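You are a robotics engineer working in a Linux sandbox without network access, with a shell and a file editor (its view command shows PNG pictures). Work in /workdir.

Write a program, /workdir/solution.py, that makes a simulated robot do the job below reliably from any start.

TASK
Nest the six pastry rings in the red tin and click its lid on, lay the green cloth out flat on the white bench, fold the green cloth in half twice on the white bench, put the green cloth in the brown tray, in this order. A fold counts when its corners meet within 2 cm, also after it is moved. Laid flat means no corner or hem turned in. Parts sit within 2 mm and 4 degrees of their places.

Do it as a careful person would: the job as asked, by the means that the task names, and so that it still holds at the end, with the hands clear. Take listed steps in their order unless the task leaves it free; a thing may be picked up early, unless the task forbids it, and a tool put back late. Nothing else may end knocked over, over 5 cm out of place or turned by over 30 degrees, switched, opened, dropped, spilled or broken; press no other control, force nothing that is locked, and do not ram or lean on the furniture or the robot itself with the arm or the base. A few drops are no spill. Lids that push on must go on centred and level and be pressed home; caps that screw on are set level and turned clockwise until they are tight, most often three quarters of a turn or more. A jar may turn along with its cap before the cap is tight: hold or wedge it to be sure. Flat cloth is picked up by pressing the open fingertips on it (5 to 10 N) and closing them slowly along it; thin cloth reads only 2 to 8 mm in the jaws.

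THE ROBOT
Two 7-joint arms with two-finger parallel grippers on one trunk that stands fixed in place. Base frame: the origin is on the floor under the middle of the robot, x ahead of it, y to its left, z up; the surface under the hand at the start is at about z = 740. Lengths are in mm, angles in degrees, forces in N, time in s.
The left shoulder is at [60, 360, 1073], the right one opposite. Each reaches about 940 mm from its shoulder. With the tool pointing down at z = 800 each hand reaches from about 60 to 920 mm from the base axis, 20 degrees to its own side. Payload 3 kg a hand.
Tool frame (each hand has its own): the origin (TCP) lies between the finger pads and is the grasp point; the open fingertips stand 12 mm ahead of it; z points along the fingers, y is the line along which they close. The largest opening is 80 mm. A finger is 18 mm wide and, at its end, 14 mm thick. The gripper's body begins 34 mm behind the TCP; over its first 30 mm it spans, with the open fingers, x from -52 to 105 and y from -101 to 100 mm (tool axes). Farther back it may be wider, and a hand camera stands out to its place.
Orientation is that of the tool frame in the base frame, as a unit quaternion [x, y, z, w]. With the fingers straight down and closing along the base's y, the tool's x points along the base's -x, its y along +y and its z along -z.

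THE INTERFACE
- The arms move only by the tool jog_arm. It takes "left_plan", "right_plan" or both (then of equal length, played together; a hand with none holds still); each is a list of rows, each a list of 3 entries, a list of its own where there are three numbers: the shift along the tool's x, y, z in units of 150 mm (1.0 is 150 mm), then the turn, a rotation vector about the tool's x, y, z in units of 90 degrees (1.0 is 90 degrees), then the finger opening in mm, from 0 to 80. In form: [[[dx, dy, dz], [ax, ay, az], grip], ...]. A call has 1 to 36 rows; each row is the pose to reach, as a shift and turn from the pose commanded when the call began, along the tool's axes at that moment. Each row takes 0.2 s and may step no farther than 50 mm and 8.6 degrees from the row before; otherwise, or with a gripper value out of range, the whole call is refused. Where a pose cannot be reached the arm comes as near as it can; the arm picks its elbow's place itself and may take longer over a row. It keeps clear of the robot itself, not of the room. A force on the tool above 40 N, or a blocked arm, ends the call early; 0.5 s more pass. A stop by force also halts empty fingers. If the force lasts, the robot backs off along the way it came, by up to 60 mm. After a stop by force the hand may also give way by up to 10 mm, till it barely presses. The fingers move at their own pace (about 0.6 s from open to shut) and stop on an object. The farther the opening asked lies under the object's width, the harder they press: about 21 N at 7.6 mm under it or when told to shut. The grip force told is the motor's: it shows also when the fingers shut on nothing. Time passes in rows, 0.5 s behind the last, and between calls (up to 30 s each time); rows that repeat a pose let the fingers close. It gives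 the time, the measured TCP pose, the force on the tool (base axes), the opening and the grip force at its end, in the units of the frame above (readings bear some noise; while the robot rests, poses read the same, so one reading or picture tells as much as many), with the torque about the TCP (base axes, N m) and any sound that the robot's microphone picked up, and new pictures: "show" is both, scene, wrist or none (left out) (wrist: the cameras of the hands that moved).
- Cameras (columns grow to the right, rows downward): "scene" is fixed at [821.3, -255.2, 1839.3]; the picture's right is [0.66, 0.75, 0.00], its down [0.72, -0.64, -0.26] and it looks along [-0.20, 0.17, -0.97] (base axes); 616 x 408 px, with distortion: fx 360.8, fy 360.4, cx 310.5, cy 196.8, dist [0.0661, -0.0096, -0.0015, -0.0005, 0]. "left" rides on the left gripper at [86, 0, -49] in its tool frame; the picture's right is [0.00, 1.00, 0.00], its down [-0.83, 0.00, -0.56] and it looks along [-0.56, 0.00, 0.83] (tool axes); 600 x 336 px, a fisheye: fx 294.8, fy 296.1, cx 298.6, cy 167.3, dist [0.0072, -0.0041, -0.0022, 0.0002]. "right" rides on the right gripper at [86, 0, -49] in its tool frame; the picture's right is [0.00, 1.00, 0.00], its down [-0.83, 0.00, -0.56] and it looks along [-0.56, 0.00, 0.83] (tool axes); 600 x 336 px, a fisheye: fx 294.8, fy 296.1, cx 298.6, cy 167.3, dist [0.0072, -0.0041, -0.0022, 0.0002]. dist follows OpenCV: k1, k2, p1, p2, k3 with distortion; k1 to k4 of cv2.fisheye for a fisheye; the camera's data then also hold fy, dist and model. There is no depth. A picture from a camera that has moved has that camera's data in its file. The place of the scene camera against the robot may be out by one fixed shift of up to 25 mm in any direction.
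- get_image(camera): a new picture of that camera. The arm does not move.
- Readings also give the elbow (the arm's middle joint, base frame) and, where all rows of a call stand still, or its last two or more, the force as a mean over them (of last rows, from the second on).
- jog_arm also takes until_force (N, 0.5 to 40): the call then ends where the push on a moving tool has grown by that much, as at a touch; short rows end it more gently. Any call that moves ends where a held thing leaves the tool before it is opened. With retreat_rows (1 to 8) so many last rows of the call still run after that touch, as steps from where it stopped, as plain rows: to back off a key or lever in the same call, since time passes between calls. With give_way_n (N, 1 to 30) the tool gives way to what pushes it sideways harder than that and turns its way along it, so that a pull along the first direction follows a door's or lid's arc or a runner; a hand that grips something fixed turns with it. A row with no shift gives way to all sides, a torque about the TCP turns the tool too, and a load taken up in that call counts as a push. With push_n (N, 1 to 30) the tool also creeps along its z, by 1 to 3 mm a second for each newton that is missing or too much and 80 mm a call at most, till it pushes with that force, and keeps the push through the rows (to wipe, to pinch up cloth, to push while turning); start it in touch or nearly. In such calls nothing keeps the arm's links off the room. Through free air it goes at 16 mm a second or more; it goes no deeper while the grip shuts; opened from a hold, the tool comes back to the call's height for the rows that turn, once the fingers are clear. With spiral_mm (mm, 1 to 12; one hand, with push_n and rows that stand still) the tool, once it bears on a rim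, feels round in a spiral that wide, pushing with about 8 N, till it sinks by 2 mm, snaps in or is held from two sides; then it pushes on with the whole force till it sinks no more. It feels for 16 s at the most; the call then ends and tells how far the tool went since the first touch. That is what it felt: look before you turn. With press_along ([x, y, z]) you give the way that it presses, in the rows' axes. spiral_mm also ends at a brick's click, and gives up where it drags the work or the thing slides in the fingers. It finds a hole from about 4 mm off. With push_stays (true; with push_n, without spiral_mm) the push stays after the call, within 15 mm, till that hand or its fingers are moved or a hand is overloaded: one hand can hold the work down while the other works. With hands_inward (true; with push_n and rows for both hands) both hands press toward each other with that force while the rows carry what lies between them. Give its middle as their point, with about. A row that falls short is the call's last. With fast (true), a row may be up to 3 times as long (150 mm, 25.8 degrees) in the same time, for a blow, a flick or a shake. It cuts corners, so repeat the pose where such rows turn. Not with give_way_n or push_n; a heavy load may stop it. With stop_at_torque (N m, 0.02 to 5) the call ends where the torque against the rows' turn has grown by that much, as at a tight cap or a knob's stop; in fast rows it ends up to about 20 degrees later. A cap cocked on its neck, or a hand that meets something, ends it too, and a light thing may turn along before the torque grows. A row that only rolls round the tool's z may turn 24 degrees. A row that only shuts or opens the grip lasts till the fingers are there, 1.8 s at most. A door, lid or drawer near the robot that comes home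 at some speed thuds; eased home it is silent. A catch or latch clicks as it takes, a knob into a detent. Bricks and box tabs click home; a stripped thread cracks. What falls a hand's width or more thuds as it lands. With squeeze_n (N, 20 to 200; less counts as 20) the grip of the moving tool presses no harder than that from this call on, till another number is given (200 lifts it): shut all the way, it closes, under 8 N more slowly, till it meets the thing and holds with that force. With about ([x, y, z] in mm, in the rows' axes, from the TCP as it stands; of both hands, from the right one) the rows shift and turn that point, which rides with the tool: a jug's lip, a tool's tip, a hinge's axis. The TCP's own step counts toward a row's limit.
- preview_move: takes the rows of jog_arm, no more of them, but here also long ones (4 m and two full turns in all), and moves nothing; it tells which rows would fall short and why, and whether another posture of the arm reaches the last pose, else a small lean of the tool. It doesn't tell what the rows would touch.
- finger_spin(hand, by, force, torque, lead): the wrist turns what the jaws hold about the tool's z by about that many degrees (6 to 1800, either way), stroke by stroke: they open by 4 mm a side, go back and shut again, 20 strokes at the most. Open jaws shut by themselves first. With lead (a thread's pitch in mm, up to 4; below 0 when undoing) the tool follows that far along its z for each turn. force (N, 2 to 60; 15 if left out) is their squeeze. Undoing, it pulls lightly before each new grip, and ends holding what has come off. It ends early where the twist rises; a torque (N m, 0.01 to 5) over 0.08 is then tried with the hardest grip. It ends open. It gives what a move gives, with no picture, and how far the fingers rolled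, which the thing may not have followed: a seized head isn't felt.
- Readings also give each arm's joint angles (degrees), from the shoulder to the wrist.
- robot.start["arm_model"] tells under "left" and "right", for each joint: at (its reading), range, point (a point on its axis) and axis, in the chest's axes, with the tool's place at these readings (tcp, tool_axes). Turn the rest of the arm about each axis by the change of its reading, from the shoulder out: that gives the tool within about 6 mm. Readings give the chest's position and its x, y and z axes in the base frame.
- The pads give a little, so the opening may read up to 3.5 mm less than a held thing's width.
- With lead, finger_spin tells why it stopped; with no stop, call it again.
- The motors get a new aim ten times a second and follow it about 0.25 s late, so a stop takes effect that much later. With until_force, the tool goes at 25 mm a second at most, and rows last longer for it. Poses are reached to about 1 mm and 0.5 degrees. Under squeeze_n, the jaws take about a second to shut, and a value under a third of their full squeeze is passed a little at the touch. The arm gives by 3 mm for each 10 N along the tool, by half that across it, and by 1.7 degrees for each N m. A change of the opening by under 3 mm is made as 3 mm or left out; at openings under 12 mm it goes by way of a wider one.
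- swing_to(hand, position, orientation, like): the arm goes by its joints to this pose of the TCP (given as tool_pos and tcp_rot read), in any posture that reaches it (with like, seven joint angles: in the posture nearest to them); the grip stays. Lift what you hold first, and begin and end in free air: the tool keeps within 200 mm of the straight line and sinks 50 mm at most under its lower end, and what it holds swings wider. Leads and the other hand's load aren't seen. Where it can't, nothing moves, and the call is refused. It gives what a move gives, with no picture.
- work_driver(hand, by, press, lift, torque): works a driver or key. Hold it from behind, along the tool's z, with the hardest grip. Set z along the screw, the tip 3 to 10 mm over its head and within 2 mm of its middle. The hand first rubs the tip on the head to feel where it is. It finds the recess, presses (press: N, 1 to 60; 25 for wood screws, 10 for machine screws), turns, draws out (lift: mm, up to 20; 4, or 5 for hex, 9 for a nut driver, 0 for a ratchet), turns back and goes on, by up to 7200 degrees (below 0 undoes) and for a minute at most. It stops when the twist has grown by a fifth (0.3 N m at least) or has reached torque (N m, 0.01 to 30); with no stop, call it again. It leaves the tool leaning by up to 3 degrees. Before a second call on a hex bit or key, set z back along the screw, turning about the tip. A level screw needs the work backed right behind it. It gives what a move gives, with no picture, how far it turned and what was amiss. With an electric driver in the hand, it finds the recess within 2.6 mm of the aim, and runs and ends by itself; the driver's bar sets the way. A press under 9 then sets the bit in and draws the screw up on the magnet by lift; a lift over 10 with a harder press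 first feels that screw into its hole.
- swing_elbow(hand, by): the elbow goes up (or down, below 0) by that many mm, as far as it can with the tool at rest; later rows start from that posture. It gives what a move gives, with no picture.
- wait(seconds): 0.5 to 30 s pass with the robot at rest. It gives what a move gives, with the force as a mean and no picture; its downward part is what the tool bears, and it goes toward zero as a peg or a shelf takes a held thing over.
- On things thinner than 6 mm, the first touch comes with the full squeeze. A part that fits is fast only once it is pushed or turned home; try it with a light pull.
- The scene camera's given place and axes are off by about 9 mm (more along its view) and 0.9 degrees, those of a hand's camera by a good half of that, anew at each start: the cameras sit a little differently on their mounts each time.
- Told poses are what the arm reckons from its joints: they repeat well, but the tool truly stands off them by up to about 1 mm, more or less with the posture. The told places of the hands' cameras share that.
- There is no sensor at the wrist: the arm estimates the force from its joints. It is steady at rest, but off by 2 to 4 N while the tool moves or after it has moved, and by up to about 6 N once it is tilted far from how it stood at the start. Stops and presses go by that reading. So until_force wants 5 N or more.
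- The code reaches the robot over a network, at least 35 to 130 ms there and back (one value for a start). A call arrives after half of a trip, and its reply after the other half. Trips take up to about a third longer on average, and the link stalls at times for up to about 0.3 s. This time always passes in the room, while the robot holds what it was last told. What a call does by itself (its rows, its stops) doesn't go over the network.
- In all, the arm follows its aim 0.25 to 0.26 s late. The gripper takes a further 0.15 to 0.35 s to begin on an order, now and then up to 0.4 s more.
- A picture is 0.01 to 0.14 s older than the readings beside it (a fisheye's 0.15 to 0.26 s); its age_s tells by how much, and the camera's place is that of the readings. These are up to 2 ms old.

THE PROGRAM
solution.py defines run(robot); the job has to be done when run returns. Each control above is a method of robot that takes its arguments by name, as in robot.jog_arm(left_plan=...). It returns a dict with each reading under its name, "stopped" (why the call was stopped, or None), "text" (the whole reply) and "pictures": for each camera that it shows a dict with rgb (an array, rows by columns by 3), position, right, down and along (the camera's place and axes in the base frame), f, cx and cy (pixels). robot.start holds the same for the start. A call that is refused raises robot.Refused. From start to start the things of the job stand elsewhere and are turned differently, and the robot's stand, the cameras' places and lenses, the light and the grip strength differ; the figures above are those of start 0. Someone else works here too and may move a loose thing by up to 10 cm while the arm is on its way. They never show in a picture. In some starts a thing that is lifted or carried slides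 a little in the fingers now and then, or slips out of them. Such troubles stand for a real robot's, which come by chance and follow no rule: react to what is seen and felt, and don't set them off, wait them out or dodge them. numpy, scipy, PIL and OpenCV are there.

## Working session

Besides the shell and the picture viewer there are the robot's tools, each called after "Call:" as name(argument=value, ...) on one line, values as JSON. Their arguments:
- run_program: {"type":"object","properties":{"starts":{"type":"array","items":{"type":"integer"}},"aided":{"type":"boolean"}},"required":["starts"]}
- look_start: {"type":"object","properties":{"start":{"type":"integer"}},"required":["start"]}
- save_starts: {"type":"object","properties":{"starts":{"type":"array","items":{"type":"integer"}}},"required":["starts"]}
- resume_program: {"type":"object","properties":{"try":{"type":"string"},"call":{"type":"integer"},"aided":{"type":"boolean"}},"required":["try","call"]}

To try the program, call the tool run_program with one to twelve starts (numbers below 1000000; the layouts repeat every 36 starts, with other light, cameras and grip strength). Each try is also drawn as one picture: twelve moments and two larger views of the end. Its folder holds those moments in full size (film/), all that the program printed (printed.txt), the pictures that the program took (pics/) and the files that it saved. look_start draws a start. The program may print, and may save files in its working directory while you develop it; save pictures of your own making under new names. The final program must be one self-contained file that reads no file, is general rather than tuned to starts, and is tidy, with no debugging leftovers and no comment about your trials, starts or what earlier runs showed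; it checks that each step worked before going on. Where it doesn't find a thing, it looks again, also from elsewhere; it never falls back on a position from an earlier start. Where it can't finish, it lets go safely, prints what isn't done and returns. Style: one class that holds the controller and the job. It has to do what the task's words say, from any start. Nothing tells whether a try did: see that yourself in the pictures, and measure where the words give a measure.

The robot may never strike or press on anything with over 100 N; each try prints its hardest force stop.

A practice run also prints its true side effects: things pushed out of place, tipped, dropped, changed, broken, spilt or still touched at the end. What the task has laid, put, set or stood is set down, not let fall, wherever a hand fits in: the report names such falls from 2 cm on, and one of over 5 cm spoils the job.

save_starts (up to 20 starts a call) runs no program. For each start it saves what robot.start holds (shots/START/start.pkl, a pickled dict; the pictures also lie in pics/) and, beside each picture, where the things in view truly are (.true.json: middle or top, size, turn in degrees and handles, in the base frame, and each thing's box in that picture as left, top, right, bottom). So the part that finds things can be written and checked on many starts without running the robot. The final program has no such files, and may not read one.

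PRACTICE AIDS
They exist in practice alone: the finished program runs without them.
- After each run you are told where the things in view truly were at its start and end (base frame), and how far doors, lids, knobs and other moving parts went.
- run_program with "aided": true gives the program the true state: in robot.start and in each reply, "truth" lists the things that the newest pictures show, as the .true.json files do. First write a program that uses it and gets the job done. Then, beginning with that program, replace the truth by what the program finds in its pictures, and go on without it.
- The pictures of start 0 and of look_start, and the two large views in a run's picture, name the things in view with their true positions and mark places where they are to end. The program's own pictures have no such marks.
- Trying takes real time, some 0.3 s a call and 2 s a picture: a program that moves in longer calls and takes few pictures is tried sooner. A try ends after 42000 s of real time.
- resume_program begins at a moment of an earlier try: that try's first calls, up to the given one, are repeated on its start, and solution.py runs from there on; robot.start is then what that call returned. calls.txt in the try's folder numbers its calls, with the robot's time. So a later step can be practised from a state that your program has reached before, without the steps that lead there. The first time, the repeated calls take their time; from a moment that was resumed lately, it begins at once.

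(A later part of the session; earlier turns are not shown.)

```bash
cd /workdir && cat src/10_head.py src/70_fold.py
```

```text
"""Nest the pastry rings, close the tin, then spread, fold and stow the cloth.

Lengths are in mm and angles in degrees, in the robot's base frame.  A pose is
[x, y, z, yaw, tilt, roll]: all angles zero is the tool pointing down with its
camera on the robot's side, and a positive tilt raises the camera's side.
"""
from collections import namedtuple
from itertools import permutations
from types import SimpleNamespace

import cv2
import numpy as np
from scipy.ndimage import gaussian_filter1d, minimum_filter1d
from scipy.optimize import least_squares
from scipy.spatial.transform import Rotation

LEFT, RIGHT = "left", "right"
HANDS = (LEFT, RIGHT)
SIDE = {LEFT: 1, RIGHT: -1}
OTHER = {LEFT: RIGHT, RIGHT: LEFT}
DOWN = np.diag([-1.0, 1.0, -1.0])
UP = np.array([0.0, 0.0, 1.0])

BENCH_Z = 740.0
TIP = 12.0                  # fingertips ahead of the TCP
CAMERA = np.array([86.0, 0.0, -49.0])       # a hand's camera, in its tool frame
TILTS = (0, 10, 19, 27)     # a leaning hand reaches farther
TIN_FLOOR = 3.0
LID_SEAT = 10.0             # the closed lid's lower edge above the bench
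KNOB_TOP = 49.0
KNOB = 22.0
SAFE_Z = 880.0              # a hand at this height clears all that lies on the bench

LENGTH, BREADTH = 490.0, 350.0      # of the cloth
DIAGONAL = float(np.hypot(LENGTH, BREADTH))
PRESS_Z = BENCH_Z + TIP     # the TCP when the fingertips touch the bench
CORNER_DEPTH = 34.0         # how far from its tip a corner is pinched
INSET = CORNER_DEPTH / np.sqrt(2)       # and how far that is from its hems
MARGIN = 11.0               # how far the lower layer stands out at one corner after the first fold
CORNER_OPENING = 46.0
LAYER = 2.0                 # the height that a layer of cloth adds
LEAST_GAP = 1.3             # between fingers that hold cloth
TRAY = (320.0, 250.0)
TRAY_FLOOR_Z, TRAY_RIM_Z = BENCH_Z + 4, BENCH_Z + 30

CELL = 2.0                  # maps of the bench: rows along x, columns along y
MAP_ORIGIN = np.array([150.0, -760.0])
MAP_SHAPE = (460, 720)

# Hue range and least saturation of each colour, after white balance.
COLOURS = {
    "teal": (168, 205, 0.25), "pink": (322, 352, 0.22), "orange": (11, 29, 0.42),
    "yellow": (33, 58, 0.30), "green": (95, 134, 0.20), "purple": (245, 290, 0.20),
    "red": (350, 370, 0.36), "brown": (0, 34, 0.19), "cloth": (115, 166, 0.17),
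}
# Colour, radius and height of the round things; for the tin, of its red band.
ROUND = {
    "teal": ("teal", 11.4, 30.0), "pink": ("pink", 14.8, 30.0),
    "orange": ("orange", 18.3, 30.0), "yellow": ("yellow", 21.8, 30.0),
    "green": ("green", 25.3, 30.0), "purple": ("purple", 28.8, 30.0),
    "lid": ("red", 36.4, 28.4), "tin": ("red", 36.1, 10.3),
}
RINGS = ("teal", "pink", "orange", "yellow", "green", "purple")

# Both hands at once: their middle, the heading of the line from the right hand to the left,
# their distance, how far each is turned toward the other, and how far both lean about the line.
Pair = namedtuple("Pair", "x y z line span left_toe right_toe pitch", defaults=(90.0, 90.0, 0.0))

# How an end of the cloth is pinched: how far from its hem the rear and the front finger stand, how far
# from the side both stand, how far the hand leans so that both bear on layers of unequal height, when it
# takes the cloth and when it lets go, and how much wider it then opens to draw the cloth taut.
Grip = namedtuple("Grip", "rear front side take_pitch leave_pitch draw")
ONE_LAYER = Grip(15, 58, 14, 0.0, 0.0, 4)
OPEN_SIDE = Grip(13, 70, 22, -1.5, -0.6, 4)
CREASE_SIDE = Grip(15, 70, 15, 0.0, 0.0, 4)


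class Failed(Exception):
    """A step of the job could not be done."""


# ---------------------------------------------------------------- geometry

def unit(v):
    v = np.asarray(v, float)
    return v / np.maximum(np.linalg.norm(v, axis=-1, keepdims=True), 1e-9)


def heading(v):
    return float(np.degrees(np.arctan2(v[1], v[0])))


def direction(angle):
    return np.array([np.cos(np.radians(angle)), np.sin(np.radians(angle))])


def across(v):
    """The plane vector v turned a quarter turn to the left."""
    return np.array([-v[1], v[0]])


def wrap(angle, period=360.0):
    return (angle + period / 2) % period - period / 2


def pose_at(xy, z, yaw=0.0, tilt=0.0, roll=0.0):
    return np.array([xy[0], xy[1], z, yaw, tilt, roll], float)


def raised(pose, z):
    return np.r_[pose[:2], z, pose[3:]]


def shifted(pose, by):
    return pose + np.r_[by, np.zeros(6 - len(by))]


def tool_axes(pose):
    """The tool's axes in the base frame, as columns."""
    (sa, sb, sc), (ca, cb, cc) = np.sin(np.radians(pose[3:])), np.cos(np.radians(pose[3:]))
    return np.array([[ca * cb, ca * sb * sc - sa * cc, ca * sb * cc + sa * sc],
                     [sa * cb, sa * sb * sc + ca * cc, sa * sb * cc - ca * sc],
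                     [-sb, cb * sc, cb * cc]]) @ DOWN


def turned(pose, pivot, angle):
    """A pose leaned by an angle about a level axis through its TCP."""
    turn = Rotation.from_rotvec(np.r_[pivot, 0.0] * angle, degrees=True).as_matrix()
    yaw, tilt, roll = Rotation.from_matrix(turn @ tool_axes(pose) @ DOWN).as_euler("ZYX", degrees=True)
    return np.r_[pose[:3], pose[3] + wrap(yaw - pose[3]), tilt, roll]


def underside(pose):
    """The height of the lowest corner of the gripper's body."""
    body = np.array([[x, y, -34.0] for x in (-52, 105) for y in (-100, 100)])
    return pose[2] + (body @ tool_axes(pose)[2]).min()


# ---------------------------------------------------------------- pictures

def lens_angle(shot, theta):
    k, t2 = shot.dist, theta * theta
    return theta * (1 + t2 * (k[0] + t2 * (k[1] + t2 * (k[2] + t2 * k[3]))))


def project(shot, points):
    """Pixels at which a hand camera sees points."""
    local = (np.asarray(points, float) - shot.eye) @ shot.axes.T
    radial = np.maximum(np.hypot(local[..., 0], local[..., 1]), 1e-9)
    scale = lens_angle(shot, np.minimum(np.arctan2(radial, local[..., 2]), 1.6)) / radial
    return local[..., :2] * scale[..., None] * shot.focal + shot.centre


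def unproject(shot, pixels, z):
    """Where the rays through pixels meet the level z."""
    plane = (np.asarray(pixels, float) - shot.centre) / shot.focal
    seen = np.maximum(np.linalg.norm(plane, axis=-1), 1e-9)
    theta = seen
    for _ in range(4):
        theta = theta + seen - lens_angle(shot, theta)
    rays = np.concatenate([plane * (np.sin(theta) / seen)[..., None],
                           np.cos(theta)[..., None]], axis=-1) @ shot.axes
    return shot.eye + rays * ((z - shot.eye[2]) / np.minimum(rays[..., 2:], -1e-3))


def sample(image, pixels, outside=0.0):
    """An image's values at pixels, interpolated."""
    flat = np.asarray(pixels, np.float32).reshape(-1, 2)
    rows = np.resize(flat, (-(-len(flat) // 512), 512, 2))
    values = cv2.remap(image, rows, None, cv2.INTER_LINEAR,
                       borderMode=cv2.BORDER_CONSTANT, borderValue=outside)
    return values.ravel()[:len(flat)].reshape(np.shape(pixels)[:-1])


def correct_mount(shot, offset):
    """Applies a calibration: the mount's shift and turn, and how far blur moves an edge."""
    shot.eye = shot.told_eye + offset[:3] @ shot.told_axes
    shot.axes = Rotation.from_rotvec(offset[3:6], degrees=True).as_matrix() @ shot.told_axes
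    shot.fringe = offset[6]


def bench_tint(rgb):
    """The colour cast of a picture that shows mostly bench."""
    pixels = rgb[20:240:4, 60:-60:4].reshape(-1, 3).astype(np.float32) + 1
    pixels = pixels[pixels.mean(axis=1) > np.percentile(pixels.mean(axis=1), 55)]
    return np.median(pixels / pixels.mean(axis=1, keepdims=True), axis=0)


def make_shot(picture, hand, pose, gap, tint, offset):
    """A hand camera's picture, white-balanced, with its geometry and blind spots."""
    rgb = cv2.GaussianBlur(picture["rgb"].astype(np.float32), (0, 0), 0.7) / tint
    hsv = cv2.cvtColor((rgb / 255).astype(np.float32), cv2.COLOR_RGB2HSV)
    light = (picture["rgb"] / (255 * tint)).astype(np.float32) ** 2.2
    shot = SimpleNamespace(
        purity=cv2.GaussianBlur(np.ptp(light, axis=2), (0, 0), 0.7) * 400,
        hand=hand, pose=pose, hue=hsv[..., 0], saturation=hsv[..., 1],
        chroma=np.ptp(rgb, axis=2).astype(np.float32), grey=rgb.mean(axis=2).astype(np.float32),
        told_eye=np.array(picture["position"], float),
        told_axes=np.array([picture["right"], picture["down"], picture["along"]], float),
        focal=np.array([picture["f"], picture["fy"]]), dist=picture["dist"],
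        centre=np.array([picture["cx"], picture["cy"]]), masks={}, lookups={})
    correct_mount(shot, offset)
    blind = np.zeros(shot.hue.shape, np.uint8)
    for side in (-1, 1):
        finger = np.array([[x, side * (gap / 2 + y), z] for x in (-11, 11)
                           for y, z in ((0, 13), (15, 13), (0, -14), (20, -6), (42, -34))])
        hull = cv2.convexHull(project(shot, pose[:3] + finger @ tool_axes(pose).T).astype(np.int32))
        cv2.fillConvexPoly(blind, hull, 1)
    blind = cv2.dilate(blind, np.ones((3, 3), np.uint8), iterations=5 if offset.any() else 16)
    rows, columns = np.indices(blind.shape)
    blind[np.hypot(columns - shot.centre[0], rows - shot.centre[1]) > 305] = 1
    shot.visible = (1 - blind).astype(np.float32)
    return shot


def colour_mask(shot, colour):
    if colour not in shot.masks:
        low, high, saturation = COLOURS[colour]
        mask = ((shot.hue - low) % 360 < high - low) & (shot.saturation > saturation)
        shot.masks[colour] = (mask & (shot.chroma > 5)).astype(np.float32)
    return shot.masks[colour]


def to_cells(xy):
    """Map pixels (column, row) of places on the bench."""
    return ((np.asarray(xy)[..., :2] - MAP_ORIGIN) / CELL)[..., ::-1]


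def to_bench(cells):
    return np.asarray(cells, float)[..., ::-1] * CELL + MAP_ORIGIN


def map_of(shot, image, z=BENCH_Z + 2):
    """An image of a shot, laid out on the bench's map."""
    if z not in shot.lookups:
        xy = to_bench(np.indices(MAP_SHAPE)[::-1].transpose(1, 2, 0))
        shot.lookups[z] = project(shot, np.dstack([xy, np.full(MAP_SHAPE, z)])).astype(np.float32)
    return cv2.remap(image, shot.lookups[z], None, cv2.INTER_LINEAR)


def disc(size):
    return cv2.getStructuringElement(cv2.MORPH_ELLIPSE, (size, size))


# ---------------------------------------------------------------- round things

def label(name):
    return name + " ring" if name in RINGS else name


def width(name):
    """How wide a thing is where it is held."""
    return KNOB if name == "lid" else 2 * ROUND[name][1]


def hold_height(name):
    """The TCP above the foot of a held thing."""
    return 47.0 if name == "lid" else 32.0


def close_views(grasp):
    """Poses above a grasp, to either side, from which the camera sees the thing's wall well."""
    axes = tool_axes(grasp)
    behind = np.linalg.norm((axes @ CAMERA)[:2])
    aside = np.sqrt(max(0.0, (84 + 1.2 * grasp[4]) ** 2 - behind ** 2))
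    return [shifted(grasp, side * axes[:, 1] + 48 * UP) for side in {-aside, aside}]


def sight(shot, point):
    """The level direction in which a camera sees a point."""
    return unit((point - shot.eye) * [1, 1, 0])


def cross_bearings(shots, readings, point=None):
    """A vector, and the error along the line of sight that its readings in several shots share."""
    sights = [sight(shot, readings[0] if point is None else point) for shot in shots]
    terms = np.vstack([np.c_[np.eye(3), along] for along in sights])
    solution = np.linalg.lstsq(terms, np.ravel(readings), rcond=None)[0]
    return np.r_[solution[:2], readings[0][2]], solution[3]


def outline(shot, name, foot, axis=UP):
    """Points on a round thing's silhouette, from its foot, and their normals in the picture."""
    _, radius, height = ROUND[name]
    first = unit(np.cross(axis, [0.3, 1.0, 0.7]))
    angles = np.linspace(0, 2 * np.pi, 64, endpoint=False)[:, None]
    radial = np.cos(angles) * first + np.sin(angles) * np.cross(axis, first)
    view = shot.eye - foot
    along = view @ axis
    facing = radial @ view > radius
    on_foot = facing if along > 0 else ~facing
    on_top = ~facing if along > height else facing
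    if 0 < along <= height:
        on_foot = on_top = facing
    if name == "tin":
        on_top = np.zeros_like(facing)
    nested = name in RINGS and abs(foot[2] - BENCH_Z - TIN_FLOOR) < 1e-6
    if nested:                              # the tin hides the lower part of the wall
        on_foot = np.zeros_like(facing)
    points = [radial[on_foot] * radius, radial[on_top] * radius + axis * height]
    tangents = [np.cross(axis, radial[on_foot]), np.cross(axis, radial[on_top])]
    level = view - along * axis
    if np.linalg.norm(level) > radius + 1:
        cosine = radius / np.linalg.norm(level)
        steps = np.arange(17.5 if nested else 2.5, height - 1, 3.0)[:, None]
        for side in (-1, 1):
            edge = cosine * unit(level) + side * np.sqrt(1 - cosine ** 2) * np.cross(axis, unit(level))
            points.append(edge * radius + steps * axis)
            tangents.append(np.tile(axis, (len(steps), 1)))
    points, tangents = np.vstack(points), np.vstack(tangents)
    pixels = project(shot, foot + points)
    normals = unit(project(shot, foot + points + 0.2 * tangents) - pixels)[:, ::-1] * [1, -1]
    outward = pixels - project(shot, foot + axis * height / 2)
    return points, normals * np.sign((normals * outward).sum(axis=1))[:, None]


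def find_edges(shot, name, foot, axis=UP, reach=4.0):
    """Pairs a thing's silhouette with the edges of its colour in the picture."""
    points, normals = outline(shot, name, foot, axis)
    if len(points) < 8:
        return SimpleNamespace(points=points[:0], normals=normals[:0], pixels=normals[:0], seen=0)
    pixels = project(shot, foot + points)
    steps = np.arange(-reach - 3, reach + 3.1, 0.5)
    lines = pixels[:, None] + steps[:, None] * normals[:, None]
    seen = sample(shot.visible, lines[:, [len(steps) // 2 - 6, len(steps) // 2 + 6]]).min(axis=1) > 0.9
    total = np.cumsum(sample(colour_mask(shot, ROUND[name][0]), lines), axis=1)
    drop = (2 * total[:, 4:-4] - total[:, :-8] - total[:, 8:]) / 4
    best = np.argmax(drop - 0.02 * np.abs(steps[4:-4]), axis=1)
    rows = np.arange(len(points))
    chroma = sample(shot.purity, lines)
    window = np.clip(best[:, None] + np.arange(-1, 9), 0, len(steps) - 2)
    fall = np.maximum(chroma[rows[:, None], window] - chroma[rows[:, None], window + 1], 0) ** 2
    shift = ((steps[window] + 0.25) * fall).sum(axis=1) / np.maximum(fall.sum(axis=1), 1e-6)
    found = pixels + shift[:, None] * normals
    good = seen & (drop[rows, best] > 0.5) & (fall.sum(axis=1) > 0.02) & (sample(shot.visible, found) > 0.9)
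    return SimpleNamespace(points=points[good], normals=normals[good], pixels=found[good],
                           seen=int(seen.sum()))


def edge_errors(shot, edges, foot, turn=None):
    points = edges.points if turn is None else edges.points @ turn.T
    return ((project(shot, foot + points) - edges.pixels) * edges.normals).sum(axis=1) + shot.fringe


def fit_round(shot, name, foot, shifts=np.eye(3)[:2], axis=UP, hinges=(), reaches=(6, 3, 2)):
    """Fits a round thing's silhouette; it may shift along `shifts` and turn about `hinges`."""
    foot, count = np.array(foot, float), len(shifts)
    hinges = np.reshape(hinges, (-1, 3))
    # The last unknown swells the silhouette: light and shade move a colour's edge a little.
    stiffness = np.r_[np.full(count + len(hinges), 0.03), 4.0 if count == 3 or name == "tin" else 0.8]

    def turn(x):
        return Rotation.from_rotvec(x[count:-1] @ hinges, degrees=True).as_matrix()

    def errors(x):
        return np.r_[edge_errors(shot, edges, foot + x[:count] @ shifts, turn(x)) + x[-1], stiffness * x]

    for reach in reaches:
        edges = find_edges(shot, name, foot, axis, reach)
        if len(edges.points) < 10:
            return SimpleNamespace(foot=foot, axis=axis, match=0.0, count=0)
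        result = least_squares(errors, np.zeros(len(stiffness)), loss="soft_l1", f_scale=0.4, max_nfev=15)
        foot, axis = foot + result.x[:count] @ shifts, turn(result.x) @ axis
    pixel = np.linalg.norm(foot - shot.eye) / shot.focal[0]
    close = int((np.abs(result.fun[:len(edges.points)]) < max(1.1, 0.55 / pixel)).sum())
    match = close / max(edges.seen, 24) if abs(result.x[-1]) < 1.3 + 0.7 / pixel else 0.0
    return SimpleNamespace(foot=foot, axis=axis, match=match, count=close)


def detect_round(shot, name, z=BENCH_Z):
    """Fits of an upright round thing at the patches of its colour, the best first."""
    colour, radius, height = ROUND[name]
    mask = colour_mask(shot, colour)
    patches = cv2.dilate((mask * shot.visible).astype(np.uint8), np.ones((3, 3), np.uint8))
    _, _, stats, centres = cv2.connectedComponentsWithStats(patches)
    span = np.linspace(-1, 1, 21) * (radius + 15)
    grid = np.stack(np.meshgrid(span, span, [0.0]), axis=-1).reshape(-1, 3)
    fits = []
    for index in 1 + np.argsort(-stats[1:, cv2.CC_STAT_AREA])[:5]:
        guess = np.r_[unproject(shot, centres[index], z + height / 2)[:2], z]
        if stats[index, cv2.CC_STAT_AREA] < 30 or np.linalg.norm(guess - shot.eye) > 850:
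            continue
        points, normals = outline(shot, name, guess)
        if len(points) < 8:
            continue
        pixels = project(shot, guess + grid[:, None] + points[::2])
        margin = max(1.2, 0.6 * (span[1] - span[0]) * shot.focal[0] / np.linalg.norm(guess - shot.eye))
        score = (sample(mask, pixels - margin * normals[::2])
                 * (1 - sample(mask, pixels + margin * normals[::2], 1.0))).sum(axis=1)
        fit = fit_round(shot, name, guess + grid[np.argmax(score)], reaches=(3 * margin + 2, 3, 2))
        if name == "tin" and sample(mask, project(shot, fit.foot + 20 * UP)) > 0.5:
            continue
        if fit.match > 0.45:
            fits.append(fit)
    return sorted(fits, key=lambda fit: -fit.match)


def detect_lying(shot, name):
    """The best fit of a ring that lies on its side, or None."""
    colour, radius, height = ROUND[name]
    mask = (colour_mask(shot, colour) * shot.visible).astype(np.uint8)
    _, _, stats, centres = cv2.connectedComponentsWithStats(cv2.dilate(mask, np.ones((5, 5), np.uint8)))
    fits = []
    for index in 1 + np.argsort(-stats[1:, cv2.CC_STAT_AREA])[:2]:
        middle = unproject(shot, centres[index], BENCH_Z + radius)
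        if stats[index, cv2.CC_STAT_AREA] > 80 and np.linalg.norm(middle - shot.eye) < 600:
            for angle in range(0, 180, 20):
                axis = np.r_[direction(angle), 0.0]
                fits.append(fit_round(shot, name, middle - axis * height / 2, axis=axis, hinges=[UP],
                                      reaches=(12, 6, 3, 2)))
    return max((fit for fit in fits if fit.match > 0.65), key=lambda fit: fit.match, default=None)


def hide_round(shot, name, foot, axis):
    """Marks what a round thing covers in a picture as not visible."""
    hull = cv2.convexHull(project(shot, foot + outline(shot, name, foot, axis)[0]).astype(np.int32))
    cv2.fillConvexPoly(shot.visible, hull, 0.0)
    cv2.polylines(shot.visible, [hull], True, 0.0, 5)


def adjust_mounts(shots, places, offsets):
    """Refines the cameras' mounts and the things' places together, from many views."""
    names, hands = list(places), sorted({shot.hand for shot in shots})
    prior = np.tile([0.1] * 3 + [1.0] * 4, len(hands))
    x = np.r_[np.ravel([offsets[hand] for hand in hands]), np.ravel([places[n][:2] for n in names])]

    def unpack(x):
        mounts = dict(zip(hands, x[:len(prior)].reshape(-1, 7)))
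        for shot in shots:
            correct_mount(shot, mounts[shot.hand])
        return mounts, {n: np.r_[xy, BENCH_Z] for n, xy in zip(names, x[len(prior):].reshape(-1, 2))}

    def errors(x):
        feet = unpack(x)[1]
        return np.concatenate([edge_errors(shot, edges, feet[name]) for shot, name, edges in pairs]
                              + [prior * x[:len(prior)], 0.01 * (x - first)])

    for slack in (25, 6):
        feet, pairs, first = unpack(x)[1], [], x.copy()
        for shot in shots:
            for name in names:
                fit = fit_round(shot, name, feet[name], reaches=(12, 4, 2))
                if fit.match > 0.6 and name != "tin" and np.linalg.norm(fit.foot - feet[name]) < slack:
                    pairs.append((shot, name, find_edges(shot, name, fit.foot, reach=2)))
        result = least_squares(errors, x, loss="soft_l1", f_scale=0.5, max_nfev=30, x_scale="jac")
        x = result.x
    return unpack(x)

    # ------------------------------------------------------------ folding and stowing the cloth

    def end_poses(self, tips, line, grips, taking):
        """Poses on the bench at the corners of an end: open to take it, or shut to lay it there."""
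        tilt, poses = splay(np.linalg.norm(tips[LEFT] - tips[RIGHT]) - 30), {}
        for hand, grip in grips.items():
            way = inward(line, hand, 90)
            middle, pitch = ((grip.rear + grip.front) / 2, grip.take_pitch) if taking else (grip.front - 2, grip.leave_pitch)
            xy = tips[hand] + middle * direction(line - 90) + grip.side * way
            pose = turned(self.pinch_pose(hand, xy, heading(way), tilt), direction(line), pitch)
            poses[hand] = shifted(pose, TIP * (UP + tool_axes(pose)[:, 2]) * [-1, -1, 0])
        return poses

    def take_end(self, points, line, grips):
        """Pinches the rear end of the cloth at both sides; the front fingers stay where they are set."""
        tips, line = rear_corners(points, line)
        shots = self.hover(self.end_poses(tips, line, grips, True), points,
                           {hand: float(grips[hand].front - grips[hand].rear) for hand in HANDS})
        tips = {hand: corner_near(shots[hand], tips[hand], inward(line, hand), 25).tip for hand in HANDS}
        line = pair_between(tips[LEFT], tips[RIGHT], line).line
        self.pinch(self.end_poses(tips, line, grips, True), dict.fromkeys(HANDS, direction(line - 90)))
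        self.carry_cloth(ahead(self.as_held(Pair(0, 0, 0, line, 0)), 15, PRESS_Z + 60), speed=100)

    def fold(self, points, line, hem, length, grips, shifts, guide):
        """Hangs the cloth from one end, lays the other end down at a place and brings the held one onto it.

        The held corners stay the same side up throughout, so that they come to lie flat.  Each is
        shifted, forward and to the left, against the corner under it.  The guide's corner counts most.
        """
        self.take_end(points, line, grips)
        span, inset = self.as_held(hem).span, np.mean([grip.front - 2 for grip in grips.values()])
        hem, hang, half = hem._replace(span=span), length - inset + 8, length / 2
        skew = np.degrees((grips[RIGHT].front - grips[LEFT].front) / span)
        held = hem._replace(line=hem.line + skew)
        self.carry_cloth(ahead(held, -60, BENCH_Z + hang + 45), speed=170, dwell=5)
        self.carry_cloth(ahead(held, -60, BENCH_Z + hang + 22), ahead(held, 105, BENCH_Z + hang - 45),
                         ahead(held, half + 25, BENCH_Z + hang - half + 35), speed=120, dwell=3)
        tips = {hand: hem[:2] - (span / 2 + grips[hand].side) * inward(hem.line, hand, 90) for hand in HANDS}

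        def seen(hand, reach):
            return corner_near(self.shoot(hand), tips[hand], inward(hem.line, hand), reach, BENCH_Z + 3).tip

        def approach(*steps, **options):
            line = pair_between(tips[LEFT], tips[RIGHT], hem.line).line
            axes = np.array([direction(line - 90), direction(line)])
            poses = self.end_poses({hand: tips[hand] + shifts[hand] @ axes for hand in HANDS}, line, grips, False)
            apart = (poses[OTHER[guide]] - poses[guide])[:2]
            poses[OTHER[guide]][:2] = poses[guide][:2] + unit(apart) * min(np.linalg.norm(apart), span + 1)
            self.check_hold(HANDS, self.move({hand: [shifted(pose, np.r_[distance * axes[0], height]) for distance, height in steps]
                                              for hand, pose in poses.items()}, **options))
            self.dbg()
            return axes[0]

        error, run = seen(guide, 60) - tips[guide], half - inset - 5
        tips = {hand: tips[hand] + error for hand in HANDS}
        approach((run, run + 15), (run / 2, run / 2 + 15), (10, 40), speed=100, dwell=3)
        tips = {hand: seen(hand, 30) for hand in HANDS}
        approach((2, 26), (0, 12), speed=50, dwell=1)
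        forward = approach((0, 10), dwell=1)
        self.cloth = np.array(ahead(hem, half / 2, 0)[:2])
        self.rub({hand: float(grip.front - grip.rear + grip.draw) for hand, grip in grips.items()},
                 dict.fromkeys(HANDS, forward), 15)
        self.dbg()
        self.lift_hands(HANDS, 40)
        self.dbg()
        self.lift_hands(HANDS, 40)

    def fold_first(self, points):
        """Folds the flat cloth by its left end, and lays it aslant so that both hands can take it again.

        At the end that is taken next, the lower layer is left a margin for a finger to stand on.
        """
        hem = Pair(max(self.near_edge + 142, 560), min(self.left_edge - 330, 230), 0.0, 45.0, 0.0)
        self.fold(points, 0.0, hem, LENGTH, {LEFT: ONE_LAYER, RIGHT: ONE_LAYER},
                  {LEFT: [8, MARGIN], RIGHT: [8, MARGIN]}, RIGHT)

    def fold_second(self, points):
        """Folds the halved cloth by its nearer end, and lays it with its crease away from the robot."""
        hem = Pair(max(self.near_edge + 18, 400), 0.0, 0.0, 90.0, 0.0)
        self.fold(points, 135.0, hem, BREADTH, {LEFT: OPEN_SIDE, RIGHT: CREASE_SIDE},
                  {LEFT: [-6, 6], RIGHT: [-6, 6]}, LEFT)

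    def stow(self, points):
        """Takes the folded cloth by its far crease and draws it over the rim into the tray, which stands beyond."""
        tips, line = rear_corners(points, 270.0)
        tips, line = {hand: tips[OTHER[hand]] for hand in HANDS}, line - 180
        opening, inside = 36.0, 25.0

        def at_crease():
            crease = pair_between(tips[LEFT], tips[RIGHT], line)
            return crease._replace(span=crease.span - 70, pitch=self.scoop_pitch)

        shots = self.hover(self.pair_poses(ahead(at_crease(), opening / 2 - inside, 0)._replace(pitch=0)), points,
                           dict.fromkeys(HANDS, opening))
        tips = {hand: corner_near(shots[hand], tips[hand], inward(line + 180, OTHER[hand]), 25, BENCH_Z + 8).tip
                for hand in HANDS}
        self.pinch(self.pair_poses(ahead(at_crease(), opening / 2 - inside - 2, 0)),
                   dict.fromkeys(HANDS, -direction(line - 90)))
        grasp = ahead(at_crease(), -inside, 0)._replace(pitch=0)
        self.carry_cloth(ahead(grasp, 8, TRAY_RIM_Z + 35), speed=60)
        end = ahead(Pair(*self.tray.middle, 0.0, self.tray.axis, grasp.span), BREADTH / 4 - inside + 4, 0)
        self.carry_cloth(ahead(end, -120, TRAY_RIM_Z + 35), ahead(end, -50, TRAY_RIM_Z + 20),
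                         ahead(end, 0, TRAY_RIM_Z + 8), speed=70, dwell=2)
        self.fingers(HANDS, 14, 26, 26)
        self.move({hand: [shifted(self.pose(hand), np.r_[12 * direction(end.line - 90), 8])] for hand in HANDS}, speed=40)
        self.lift_hands(HANDS)
        self.cloth = self.tray.middle
```

```bash
cd /workdir && cat src/20_cloth_vision.py src/30_control.py
```

```text
# ---------------------------------------------------------------- the cloth in pictures

def colour_map(shots, colour, z=BENCH_Z + 2):
    """The map cells that have a colour, and those that are seen at all."""
    seen = sum(map_of(shot, shot.visible, z) for shot in shots)
    coloured = sum(map_of(shot, colour_mask(shot, colour) * shot.visible, z) for shot in shots)
    mask = (coloured > np.maximum(0.5 * seen, 0.3)).astype(np.uint8)
    mask = cv2.morphologyEx(cv2.morphologyEx(mask, cv2.MORPH_OPEN, disc(3)), cv2.MORPH_CLOSE, disc(3))
    return mask, seen > 0.5


def border(mask):
    """The outline, anticlockwise in even steps, of a map's largest patch; None if that is small."""
    contours = cv2.findContours(mask, cv2.RETR_EXTERNAL, cv2.CHAIN_APPROX_NONE)[0]
    contour = max(contours, key=cv2.contourArea, default=None)
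    if contour is None or cv2.contourArea(contour) * CELL ** 2 < 4000:
        return None
    points = to_bench(contour[:, 0])
    points = gaussian_filter1d(points, 1.2, axis=0, mode="wrap")
    if area(points) < 0:
        points = points[::-1]
    closed = np.vstack([points, points[:1]])
    run = np.r_[0, np.cumsum(np.linalg.norm(np.diff(closed, axis=0), axis=1))]
    steps = np.arange(0, run[-1] - 1, CELL)
    points = np.c_[np.interp(steps, run, closed[:, 0]), np.interp(steps, run, closed[:, 1])]
    tangents = unit(np.roll(points, -2, axis=0) - np.roll(points, 2, axis=0))
    return points + 0.45 * CELL * tangents[:, ::-1] * [1, -1]


def cross(a, b):
    return a[..., 0] * b[..., 1] - a[..., 1] * b[..., 0]


def area(points):
    return cross(points, np.roll(points, -1, axis=0)).sum() / 2


def fit_line(points):
    """A point on the line through these points, and its direction from the first to the last."""
    middle = points.mean(axis=0)
    along = np.linalg.svd(points - middle)[2][0]
    return middle, along * np.sign((points[-1] - points[0]) @ along)


def meet(first, second):
    """Where two lines cross."""
    return first[0] + first[1] * cross(second[0] - first[0], second[1]) / cross(first[1], second[1])


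def find_corners(points):
    """The jutting corners of an outline."""
    ahead, behind = (unit(np.roll(points, -step, axis=0) - points) for step in (14, -14))
    angles = np.degrees(np.arctan2(cross(ahead, behind), (ahead * behind).sum(axis=1))) % 360
    corners = []
    for index in np.flatnonzero((angles < 135) & (angles == minimum_filter1d(angles, 29, mode="wrap"))):
        sides = [np.take(points, index + way * np.arange(3, 22), axis=0, mode="wrap") for way in (1, -1)]
        lines = [fit_line(side) for side in sides]
        angle = np.degrees(np.arccos(np.clip(lines[0][1] @ lines[1][1], -1, 1)))
        apex = meet(*lines) if 25 < angle < 150 else points[index]
        blunt = float(np.linalg.norm(apex - points[index]))
        rough = max(np.abs(cross(side - line[0], line[1])).max() for side, line in zip(sides, lines))
        corners.append(SimpleNamespace(
            tip=apex if blunt < 5 else points[index], angle=angle, blunt=blunt,
            inward=unit(ahead[index] + behind[index]), flaw=blunt + rough + abs(angle - 90) / 4))
    return corners


def nearest(points, places):
    """The points of an outline that are nearest to some places."""
    return points[np.linalg.norm(points - np.asarray(places)[..., None, :], axis=-1).argmin(axis=-1)]


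def depth_in(points, xy):
    """How far a place lies inside an outline; below 0, outside."""
    return cv2.pointPolygonTest(points.astype(np.float32), (float(xy[0]), float(xy[1])), True)


def fit_rectangle(points, snap=24.0):
    """The four straight sides that fit an outline; its corners go anticlockwise, a long side first.

    Where the outline has a sharp corner close by, that is taken.
    """
    box = cv2.boxPoints(cv2.minAreaRect(points.astype(np.float32))).astype(float)
    box = box if area(box) > 0 else box[::-1]
    box = np.roll(box, -int(np.linalg.norm(box[1] - box[0]) < np.linalg.norm(box[2] - box[1])), axis=0)
    lines = [fit_line(nearest(points, np.linspace(a, b, 40)[3:-3])) for a, b in zip(box, np.roll(box, -1, axis=0))]
    corners = box
    if all(cross(lines[i - 1][1], lines[i][1]) > 0.8 for i in range(4)):
        corners = np.array([meet(lines[i - 1], lines[i]) for i in range(4)])
    sharp = [corner for corner in find_corners(points) if abs(corner.angle - 90) < 20 and corner.blunt < 7]
    matches = [[corner.tip for corner in sharp if np.linalg.norm(corner.tip - xy) < snap] for xy in corners]
    corners = np.array([tips[0] if tips else xy for tips, xy in zip(matches, corners)])
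    sides = np.roll(corners, -1, axis=0) - corners
    return SimpleNamespace(
        corners=corners, middle=corners.mean(axis=0), axis=wrap(heading(sides[0] - sides[2]), 180),
        lengths=np.linalg.norm(sides[::2], axis=1), breadths=np.linalg.norm(sides[1::2], axis=1),
        rough=max(abs(depth_in(corners, xy)) for xy in points[::3]), sharp=all(matches),
        blunt=np.linalg.norm(nearest(points, corners) - corners, axis=1).max())


def measures(rectangle, length, breadth, under, over):
    """Whether an outline is a clean rectangle whose sides are this long, within a margin."""
    errors = np.r_[rectangle.lengths - length, rectangle.breadths - breadth]
    return -under < errors.min() and errors.max() < over and rectangle.rough < 14 and rectangle.blunt < 20


def lies_flat(points):
    """Whether an outline is that of the whole cloth, with no corner or hem turned in."""
    rectangle = fit_rectangle(points)
    return area(points) > 0.94 * LENGTH * BREADTH and measures(rectangle, LENGTH, BREADTH, 12, 20) and rectangle.sharp


def ahead(pair, distance, z):
    """A pair shifted forward, square to its line, and set at a height."""
    x, y = np.array(pair[:2]) + distance * direction(pair.line - 90)
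    return pair._replace(x=x, y=y, z=z)


def splay(span):
    """The tilt that keeps the wrists apart when the hands are this close."""
    return float(np.clip((span - 260) / 5, -12, 0))


def inward(line, hand, toe=45.0):
    """The way into the cloth from the corner that a hand holds, if the cloth lies ahead of this line."""
    return direction(line - 90 - SIDE[hand] * toe)


def rear_corners(points, line):
    """The corners of a rectangle's rear side, which runs along about this line, and that side's heading."""
    corners = fit_rectangle(points).corners
    tips = {hand: corners[np.argmin(corners @ inward(line, hand))] for hand in HANDS}
    return tips, pair_between(tips[LEFT], tips[RIGHT], line).line


def corner_near(shot, xy, way, reach, z=BENCH_Z + 2):
    """The corner of the cloth that lies near a place and leads about this way into the cloth."""
    points = border(colour_map([shot], "cloth", z)[0])
    corners = [corner for corner in ([] if points is None else find_corners(points))
               if corner.inward @ way > 0.85 and np.linalg.norm(corner.tip - xy) < reach]
    if not corners:
        raise Failed("a corner of the cloth is not where it should be")
    return min(corners, key=lambda corner: np.linalg.norm(corner.tip - xy))


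def pair_between(left, right, line):
    """The pair with its fingertips on the bench at these places, along about this line."""
    return Pair(*(left + right) / 2, PRESS_Z, line + wrap(heading(left - right) - line), np.linalg.norm(left - right))


def long_edges(points):
    """Pairs of corners, the left one first, that may be the ends of one of the cloth's long edges."""
    edges = []
    for left, right in permutations(find_corners(points), 2):
        along = left.tip - right.tip
        if LENGTH - 60 < np.linalg.norm(along) < LENGTH + 20 and abs(heading(along) - 90) < 52:
            beyond = cross(points - right.tip, unit(along))
            way = -np.sign(beyond.mean())           # the side on which the cloth's body is not
            clean, other = sorted((left, right), key=lambda corner: corner.flaw)
            covered = [xy for xy in np.linspace(clean.tip, other.tip, 200) if depth_in(points, xy) > 12]
            edges.append(SimpleNamespace(
                corners={LEFT: left, RIGHT: right}, way=way, flaw=1.5 * clean.flaw + other.flaw,
                overhang=(way * beyond).max(), seam=covered[0] if covered else None,
                along=unit(other.tip - clean.tip), clean=clean))
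    return edges


def seam_contrast(shot, start, along):
    """How dark a line a picture shows on the cloth, from near a place on in about this direction."""
    steps, offsets = np.arange(0, 90, 2.0), np.arange(-22, 22.1, 1.0)
    contrasts = []
    for angle in np.arange(-12, 12.1, 1.5) + heading(along):
        xy = start + steps[:, None, None] * direction(angle) + offsets[:, None] * across(direction(angle))
        pixels = project(shot, np.dstack([xy, np.full(xy.shape[:2], BENCH_Z + 4)]))
        light = np.log(sample(shot.grey, pixels) + 1)
        cloth = sample(colour_mask(shot, "cloth") * shot.visible, pixels) > 0.9
        darkness = (light[:, :-8] + light[:, 8:]) / 2 - light[:, 4:-4]
        contrasts.append((darkness * cloth[:, :-8] * cloth[:, 8:]).mean(axis=0).max())
    return max(contrasts)


def has_moved(shot, points):
    """Whether a picture shows cloth well outside an earlier outline."""
    mask = colour_map([shot], "cloth")[0] & colour_map([shot], "cloth", BENCH_Z + 24)[0]
    around = np.zeros_like(mask)
    cv2.circle(around, tuple(int(v) for v in to_cells(shot.pose)), int(260 / CELL), 1, -1)
    cv2.fillPoly(around, [to_cells(points).astype(np.int32)], 0)
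    return cv2.morphologyEx(mask & around, cv2.MORPH_OPEN, disc(7)).sum() * CELL ** 2 > 1200


# ---------------------------------------------------------------- the bench and the tray in pictures

def bench_edge(shots, start, outward):
    """Where the bench ends, going from a place on it in a direction."""
    steps = np.arange(0, 560, CELL)
    xy = start + steps[:, None, None] * outward + np.arange(-150, 151, 10)[:, None] * across(outward)
    strength = np.zeros(len(steps) - 6)
    for shot in shots:
        pixels = project(shot, np.dstack([xy, np.full(xy.shape[:2], BENCH_Z)]))
        grey, chroma, seen = (sample(image, pixels) for image in (shot.grey, shot.chroma, shot.visible))
        change = (np.abs(grey[6:] - grey[:-6]) + np.abs(chroma[6:] - chroma[:-6])) / (grey[:-6] + 10)
        strength = np.maximum(strength, np.median(change * (seen[6:] * seen[:-6] > 0.9), axis=1))
    return start + steps[np.argmax(strength > min(0.7 * strength.max(), 0.3))] * outward


def detect_tray(shot):
    """The rectangle of the tray's rim, or None."""
    mask = colour_map([shot], "brown", TRAY_RIM_Z)[0]
    _, labels, stats, _ = cv2.connectedComponentsWithStats(cv2.morphologyEx(mask, cv2.MORPH_CLOSE, disc(7)))
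    for index in 1 + np.argsort(-stats[1:, cv2.CC_STAT_AREA])[:4]:
        points = border((labels == index).astype(np.uint8))
        if points is not None:
            rectangle = fit_rectangle(points, snap=0)
            if np.abs([rectangle.lengths - TRAY[0], rectangle.breadths - TRAY[1]]).max() < 22:
                rectangle.axis = 45 + wrap(rectangle.axis - 45, 180)
                return rectangle
    return None


class Job:
    """The robot's controller and the job."""

    def __init__(self, robot):
        self.robot = robot
        self.state = robot.start
        chest = np.array(self.state["chest position"])
        self.shoulder = {h: chest + self.state["arm_model"][h]["point"][0] for h in HANDS}
        self.grip = {hand: 80.0 for hand in HANDS}
        self.mount = {hand: np.zeros(7) for hand in HANDS}
        self.tint = {}
        self.places = {}
        self.nested = []
        self.pile = np.zeros((0, 2))
        self.load = {hand: None for hand in HANDS}
        self.hold = np.zeros(3)
        self.off_centre = {hand: 0.0 for hand in HANDS}
        self.tin_bias = 0.0
        self.snapped = False
        self.near_edge = self.left_edge = None
        self.work = self.cloth = self.tray = self.tray_home = None

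    # ------------------------------------------------------------ arms

    def pose(self, hand):
        """The hand's pose, with its yaw unwound as far as the wrist is."""
        position = np.array(self.state[hand + "_tool_pos"], float)
        axes = Rotation.from_quat(self.state[hand + "_tcp_rot"]).as_matrix()
        yaw, tilt, roll = Rotation.from_matrix(axes @ DOWN).as_euler("ZYX", degrees=True)
        wound = self.bearing(hand, position) + SIDE[hand] * self.state[hand + "_joint angles"][6]
        return np.r_[position, wound + wrap(yaw - wound), tilt, roll]

    def gap(self, hand):
        return self.state[hand + "_finger_gap"]

    def bearing(self, hand, xy):
        return heading(xy[:2] - self.shoulder[hand][:2])

    def slack(self, hand, pose):
        """How far a pose lies within the arm's reach and the wrist's range; below 0, outside."""
        axis = tool_axes(pose)[:, 2]
        wrist = pose[:3] - 207 * axis - self.shoulder[hand]
        depth = wrist @ axis
        span = np.hypot(np.linalg.norm(wrist - depth * axis) - 88, depth)
        twist = SIDE[hand] * (pose[3] - self.bearing(hand, pose))
        return min(712 - span, span - 245, 2 * (twist + 192), 2 * (102 - twist))

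    def path_slack(self, hand, poses):
        return min(self.slack(hand, a + (b - a) * t) for a, b in zip(poses, poses[1:])
                   for t in np.linspace(0, 1, 9)[1:])

    def move(self, paths, speed=220.0, dwell=0, **options):
        """Takes hands through lists of poses together; tells whether they got there."""
        poses = {hand: [self.pose(hand)] for hand in paths}
        for goals in zip(*paths.values()):
            steps = [goal - poses[hand][-1] for hand, goal in zip(paths, goals)]
            count = int(np.ceil(max(max(np.linalg.norm(step[:3]) / min(0.2 * speed, 48),
                                        (np.linalg.norm(step[3:5]) + abs(step[5])) / 8, 1e-3)
                                    for step in steps)))
            for hand, step in zip(paths, steps):
                start = poses[hand][-1]
                poses[hand] += [start + step * (i + 1) / count for i in range(count)]
        poses = {hand: rows[1:] + rows[-1:] * dwell for hand, rows in poses.items()}
        for first in range(0, max(len(next(iter(poses.values()))) - 1, 1), 35):
            chunk = {hand: rows[first:first + 36] for hand, rows in poses.items()}
            self.jog({hand: self.rows(hand, rows) for hand, rows in chunk.items()}, **options)
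            if self.state["stopped"] or any(np.linalg.norm(self.pose(hand)[:3] - rows[-1][:3]) > 16
                                            for hand, rows in chunk.items()):
                return False
        return True

    def rows(self, hand, poses):
        here = self.pose(hand)
        axes = tool_axes(here)
        return [[((pose[:3] - here[:3]) @ axes / 150).tolist(),
                 (Rotation.from_matrix(axes.T @ tool_axes(pose)).as_rotvec(degrees=True) / 90).tolist(),
                 self.grip[hand]] for pose in poses]

    def jog(self, plans, **options):
        try:
            self.state = self.robot.jog_arm(**{h + "_plan": rows for h, rows in plans.items()}, **options)
        except self.robot.Refused as refusal:
            raise Failed(f"a move was refused: {refusal}") from refusal
        self.snapped |= any(line.startswith("heard") and ("snap" in line or "click" in line)
                            for line in self.state["text"].splitlines())

    def go(self, hand, *poses, **options):
        return self.move({hand: poses}, **options)

    def settle(self, hand, pose):
        """Goes to a pose close by, as exactly as the arm can."""
        for _ in range(3):
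            self.go(hand, pose, speed=120, dwell=1)
            if np.linalg.norm(self.pose(hand)[:2] - pose[:2]) < 0.4:
                break

    def fingers(self, hands, *openings, **options):
        """Takes the fingers through these openings while the hands stand still."""
        openings = [float(np.clip(opening, 0, 80)) for opening in openings]
        self.jog({hand: [[[0, 0, 0], [0, 0, 0], opening] for opening in openings] for hand in hands},
                 **options)
        self.grip.update({hand: openings[-1] for hand in hands})

    def route(self, hand, start, goal, z):
        """Poses that lead from start to goal at the height z or above, within reach."""
        ends = [raised(start, max(start[2], z)), raised(goal, max(goal[2], z))]
        routes = [ends]
        bearings = [self.bearing(hand, end) for end in ends]
        for radius in (560, 460, 660):
            easy = [np.r_[self.shoulder[hand][:2] + radius * direction(bearing), end[2:]]
                    for bearing, end in zip(bearings, ends)]
            routes.append([ends[0], *easy, ends[1]])
        return max(routes, key=lambda poses: min(self.path_slack(hand, poses), 0)) + [goal]

    def travel(self, hand, goal, z=SAFE_Z, **options):
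        poses = self.route(hand, self.pose(hand), goal, z)
        moving = [b for a, b in zip([self.pose(hand)] + poses, poses) if np.abs(b - a).max() > 1]
        return self.go(hand, *(moving or [goal]), **options)

    def park(self, hand):
        """Takes a hand out of the other's way."""
        rest = pose_at([400, SIDE[hand] * 470], 1060)
        if np.linalg.norm(self.pose(hand) - rest) > 10:
            self.travel(hand, rest)
            self.straighten(hand)

    def straighten(self, hand):
        """Brings the elbow back on top if it has wandered off."""
        joints = self.state[hand + "_joint angles"]
        if abs(joints[2]) > 45 or abs(joints[4]) > 60:
            pose = self.pose(hand)
            bearing = self.bearing(hand, pose)
            like = [-SIDE[hand] * bearing, 0, 0, 135, 0, 45, SIDE[hand] * (pose[3] - bearing)]
            try:
                self.state = self.robot.swing_to(
                    hand=hand, position=pose[:3].tolist(),
                    orientation=self.state[hand + "_tcp_rot"], like=[float(q) for q in like])
            except self.robot.Refused:
                pass

    # ------------------------------------------------------------ cameras

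    def shoot(self, hand):
        picture = self.robot.get_image(camera=hand)["pictures"][hand]
        if hand not in self.tint:
            self.tint[hand] = bench_tint(picture["rgb"])
        return make_shot(picture, hand, self.pose(hand), self.gap(hand), self.tint[hand], self.mount[hand])

    def look_from(self, hand, pose, z=SAFE_Z):
        self.travel(hand, pose, z, dwell=3)
        return self.shoot(hand)

    def view_pose(self, hand, xy, height, yaw=0.0):
        """A pose within reach from which the camera, about this high, has xy in mid view."""
        for tilt in (30, 20, 10, 0, -10):
            pose = pose_at(xy, BENCH_Z, yaw, tilt)
            axes = tool_axes(pose)
            ray = axes @ unit([-0.5, 0.0, 0.866])
            pose[:3] += ray * height / ray[2] - axes @ CAMERA
            if self.slack(hand, pose) > 15:
                return pose
        middle = self.shoulder[hand][:2] + 520 * direction(self.bearing(hand, pose))
        if np.linalg.norm(middle - xy) < 30:
            return pose_at(middle, 1000, 0, 20)
        return self.view_pose(hand, xy + 30 * unit(middle - xy), height, yaw)
```

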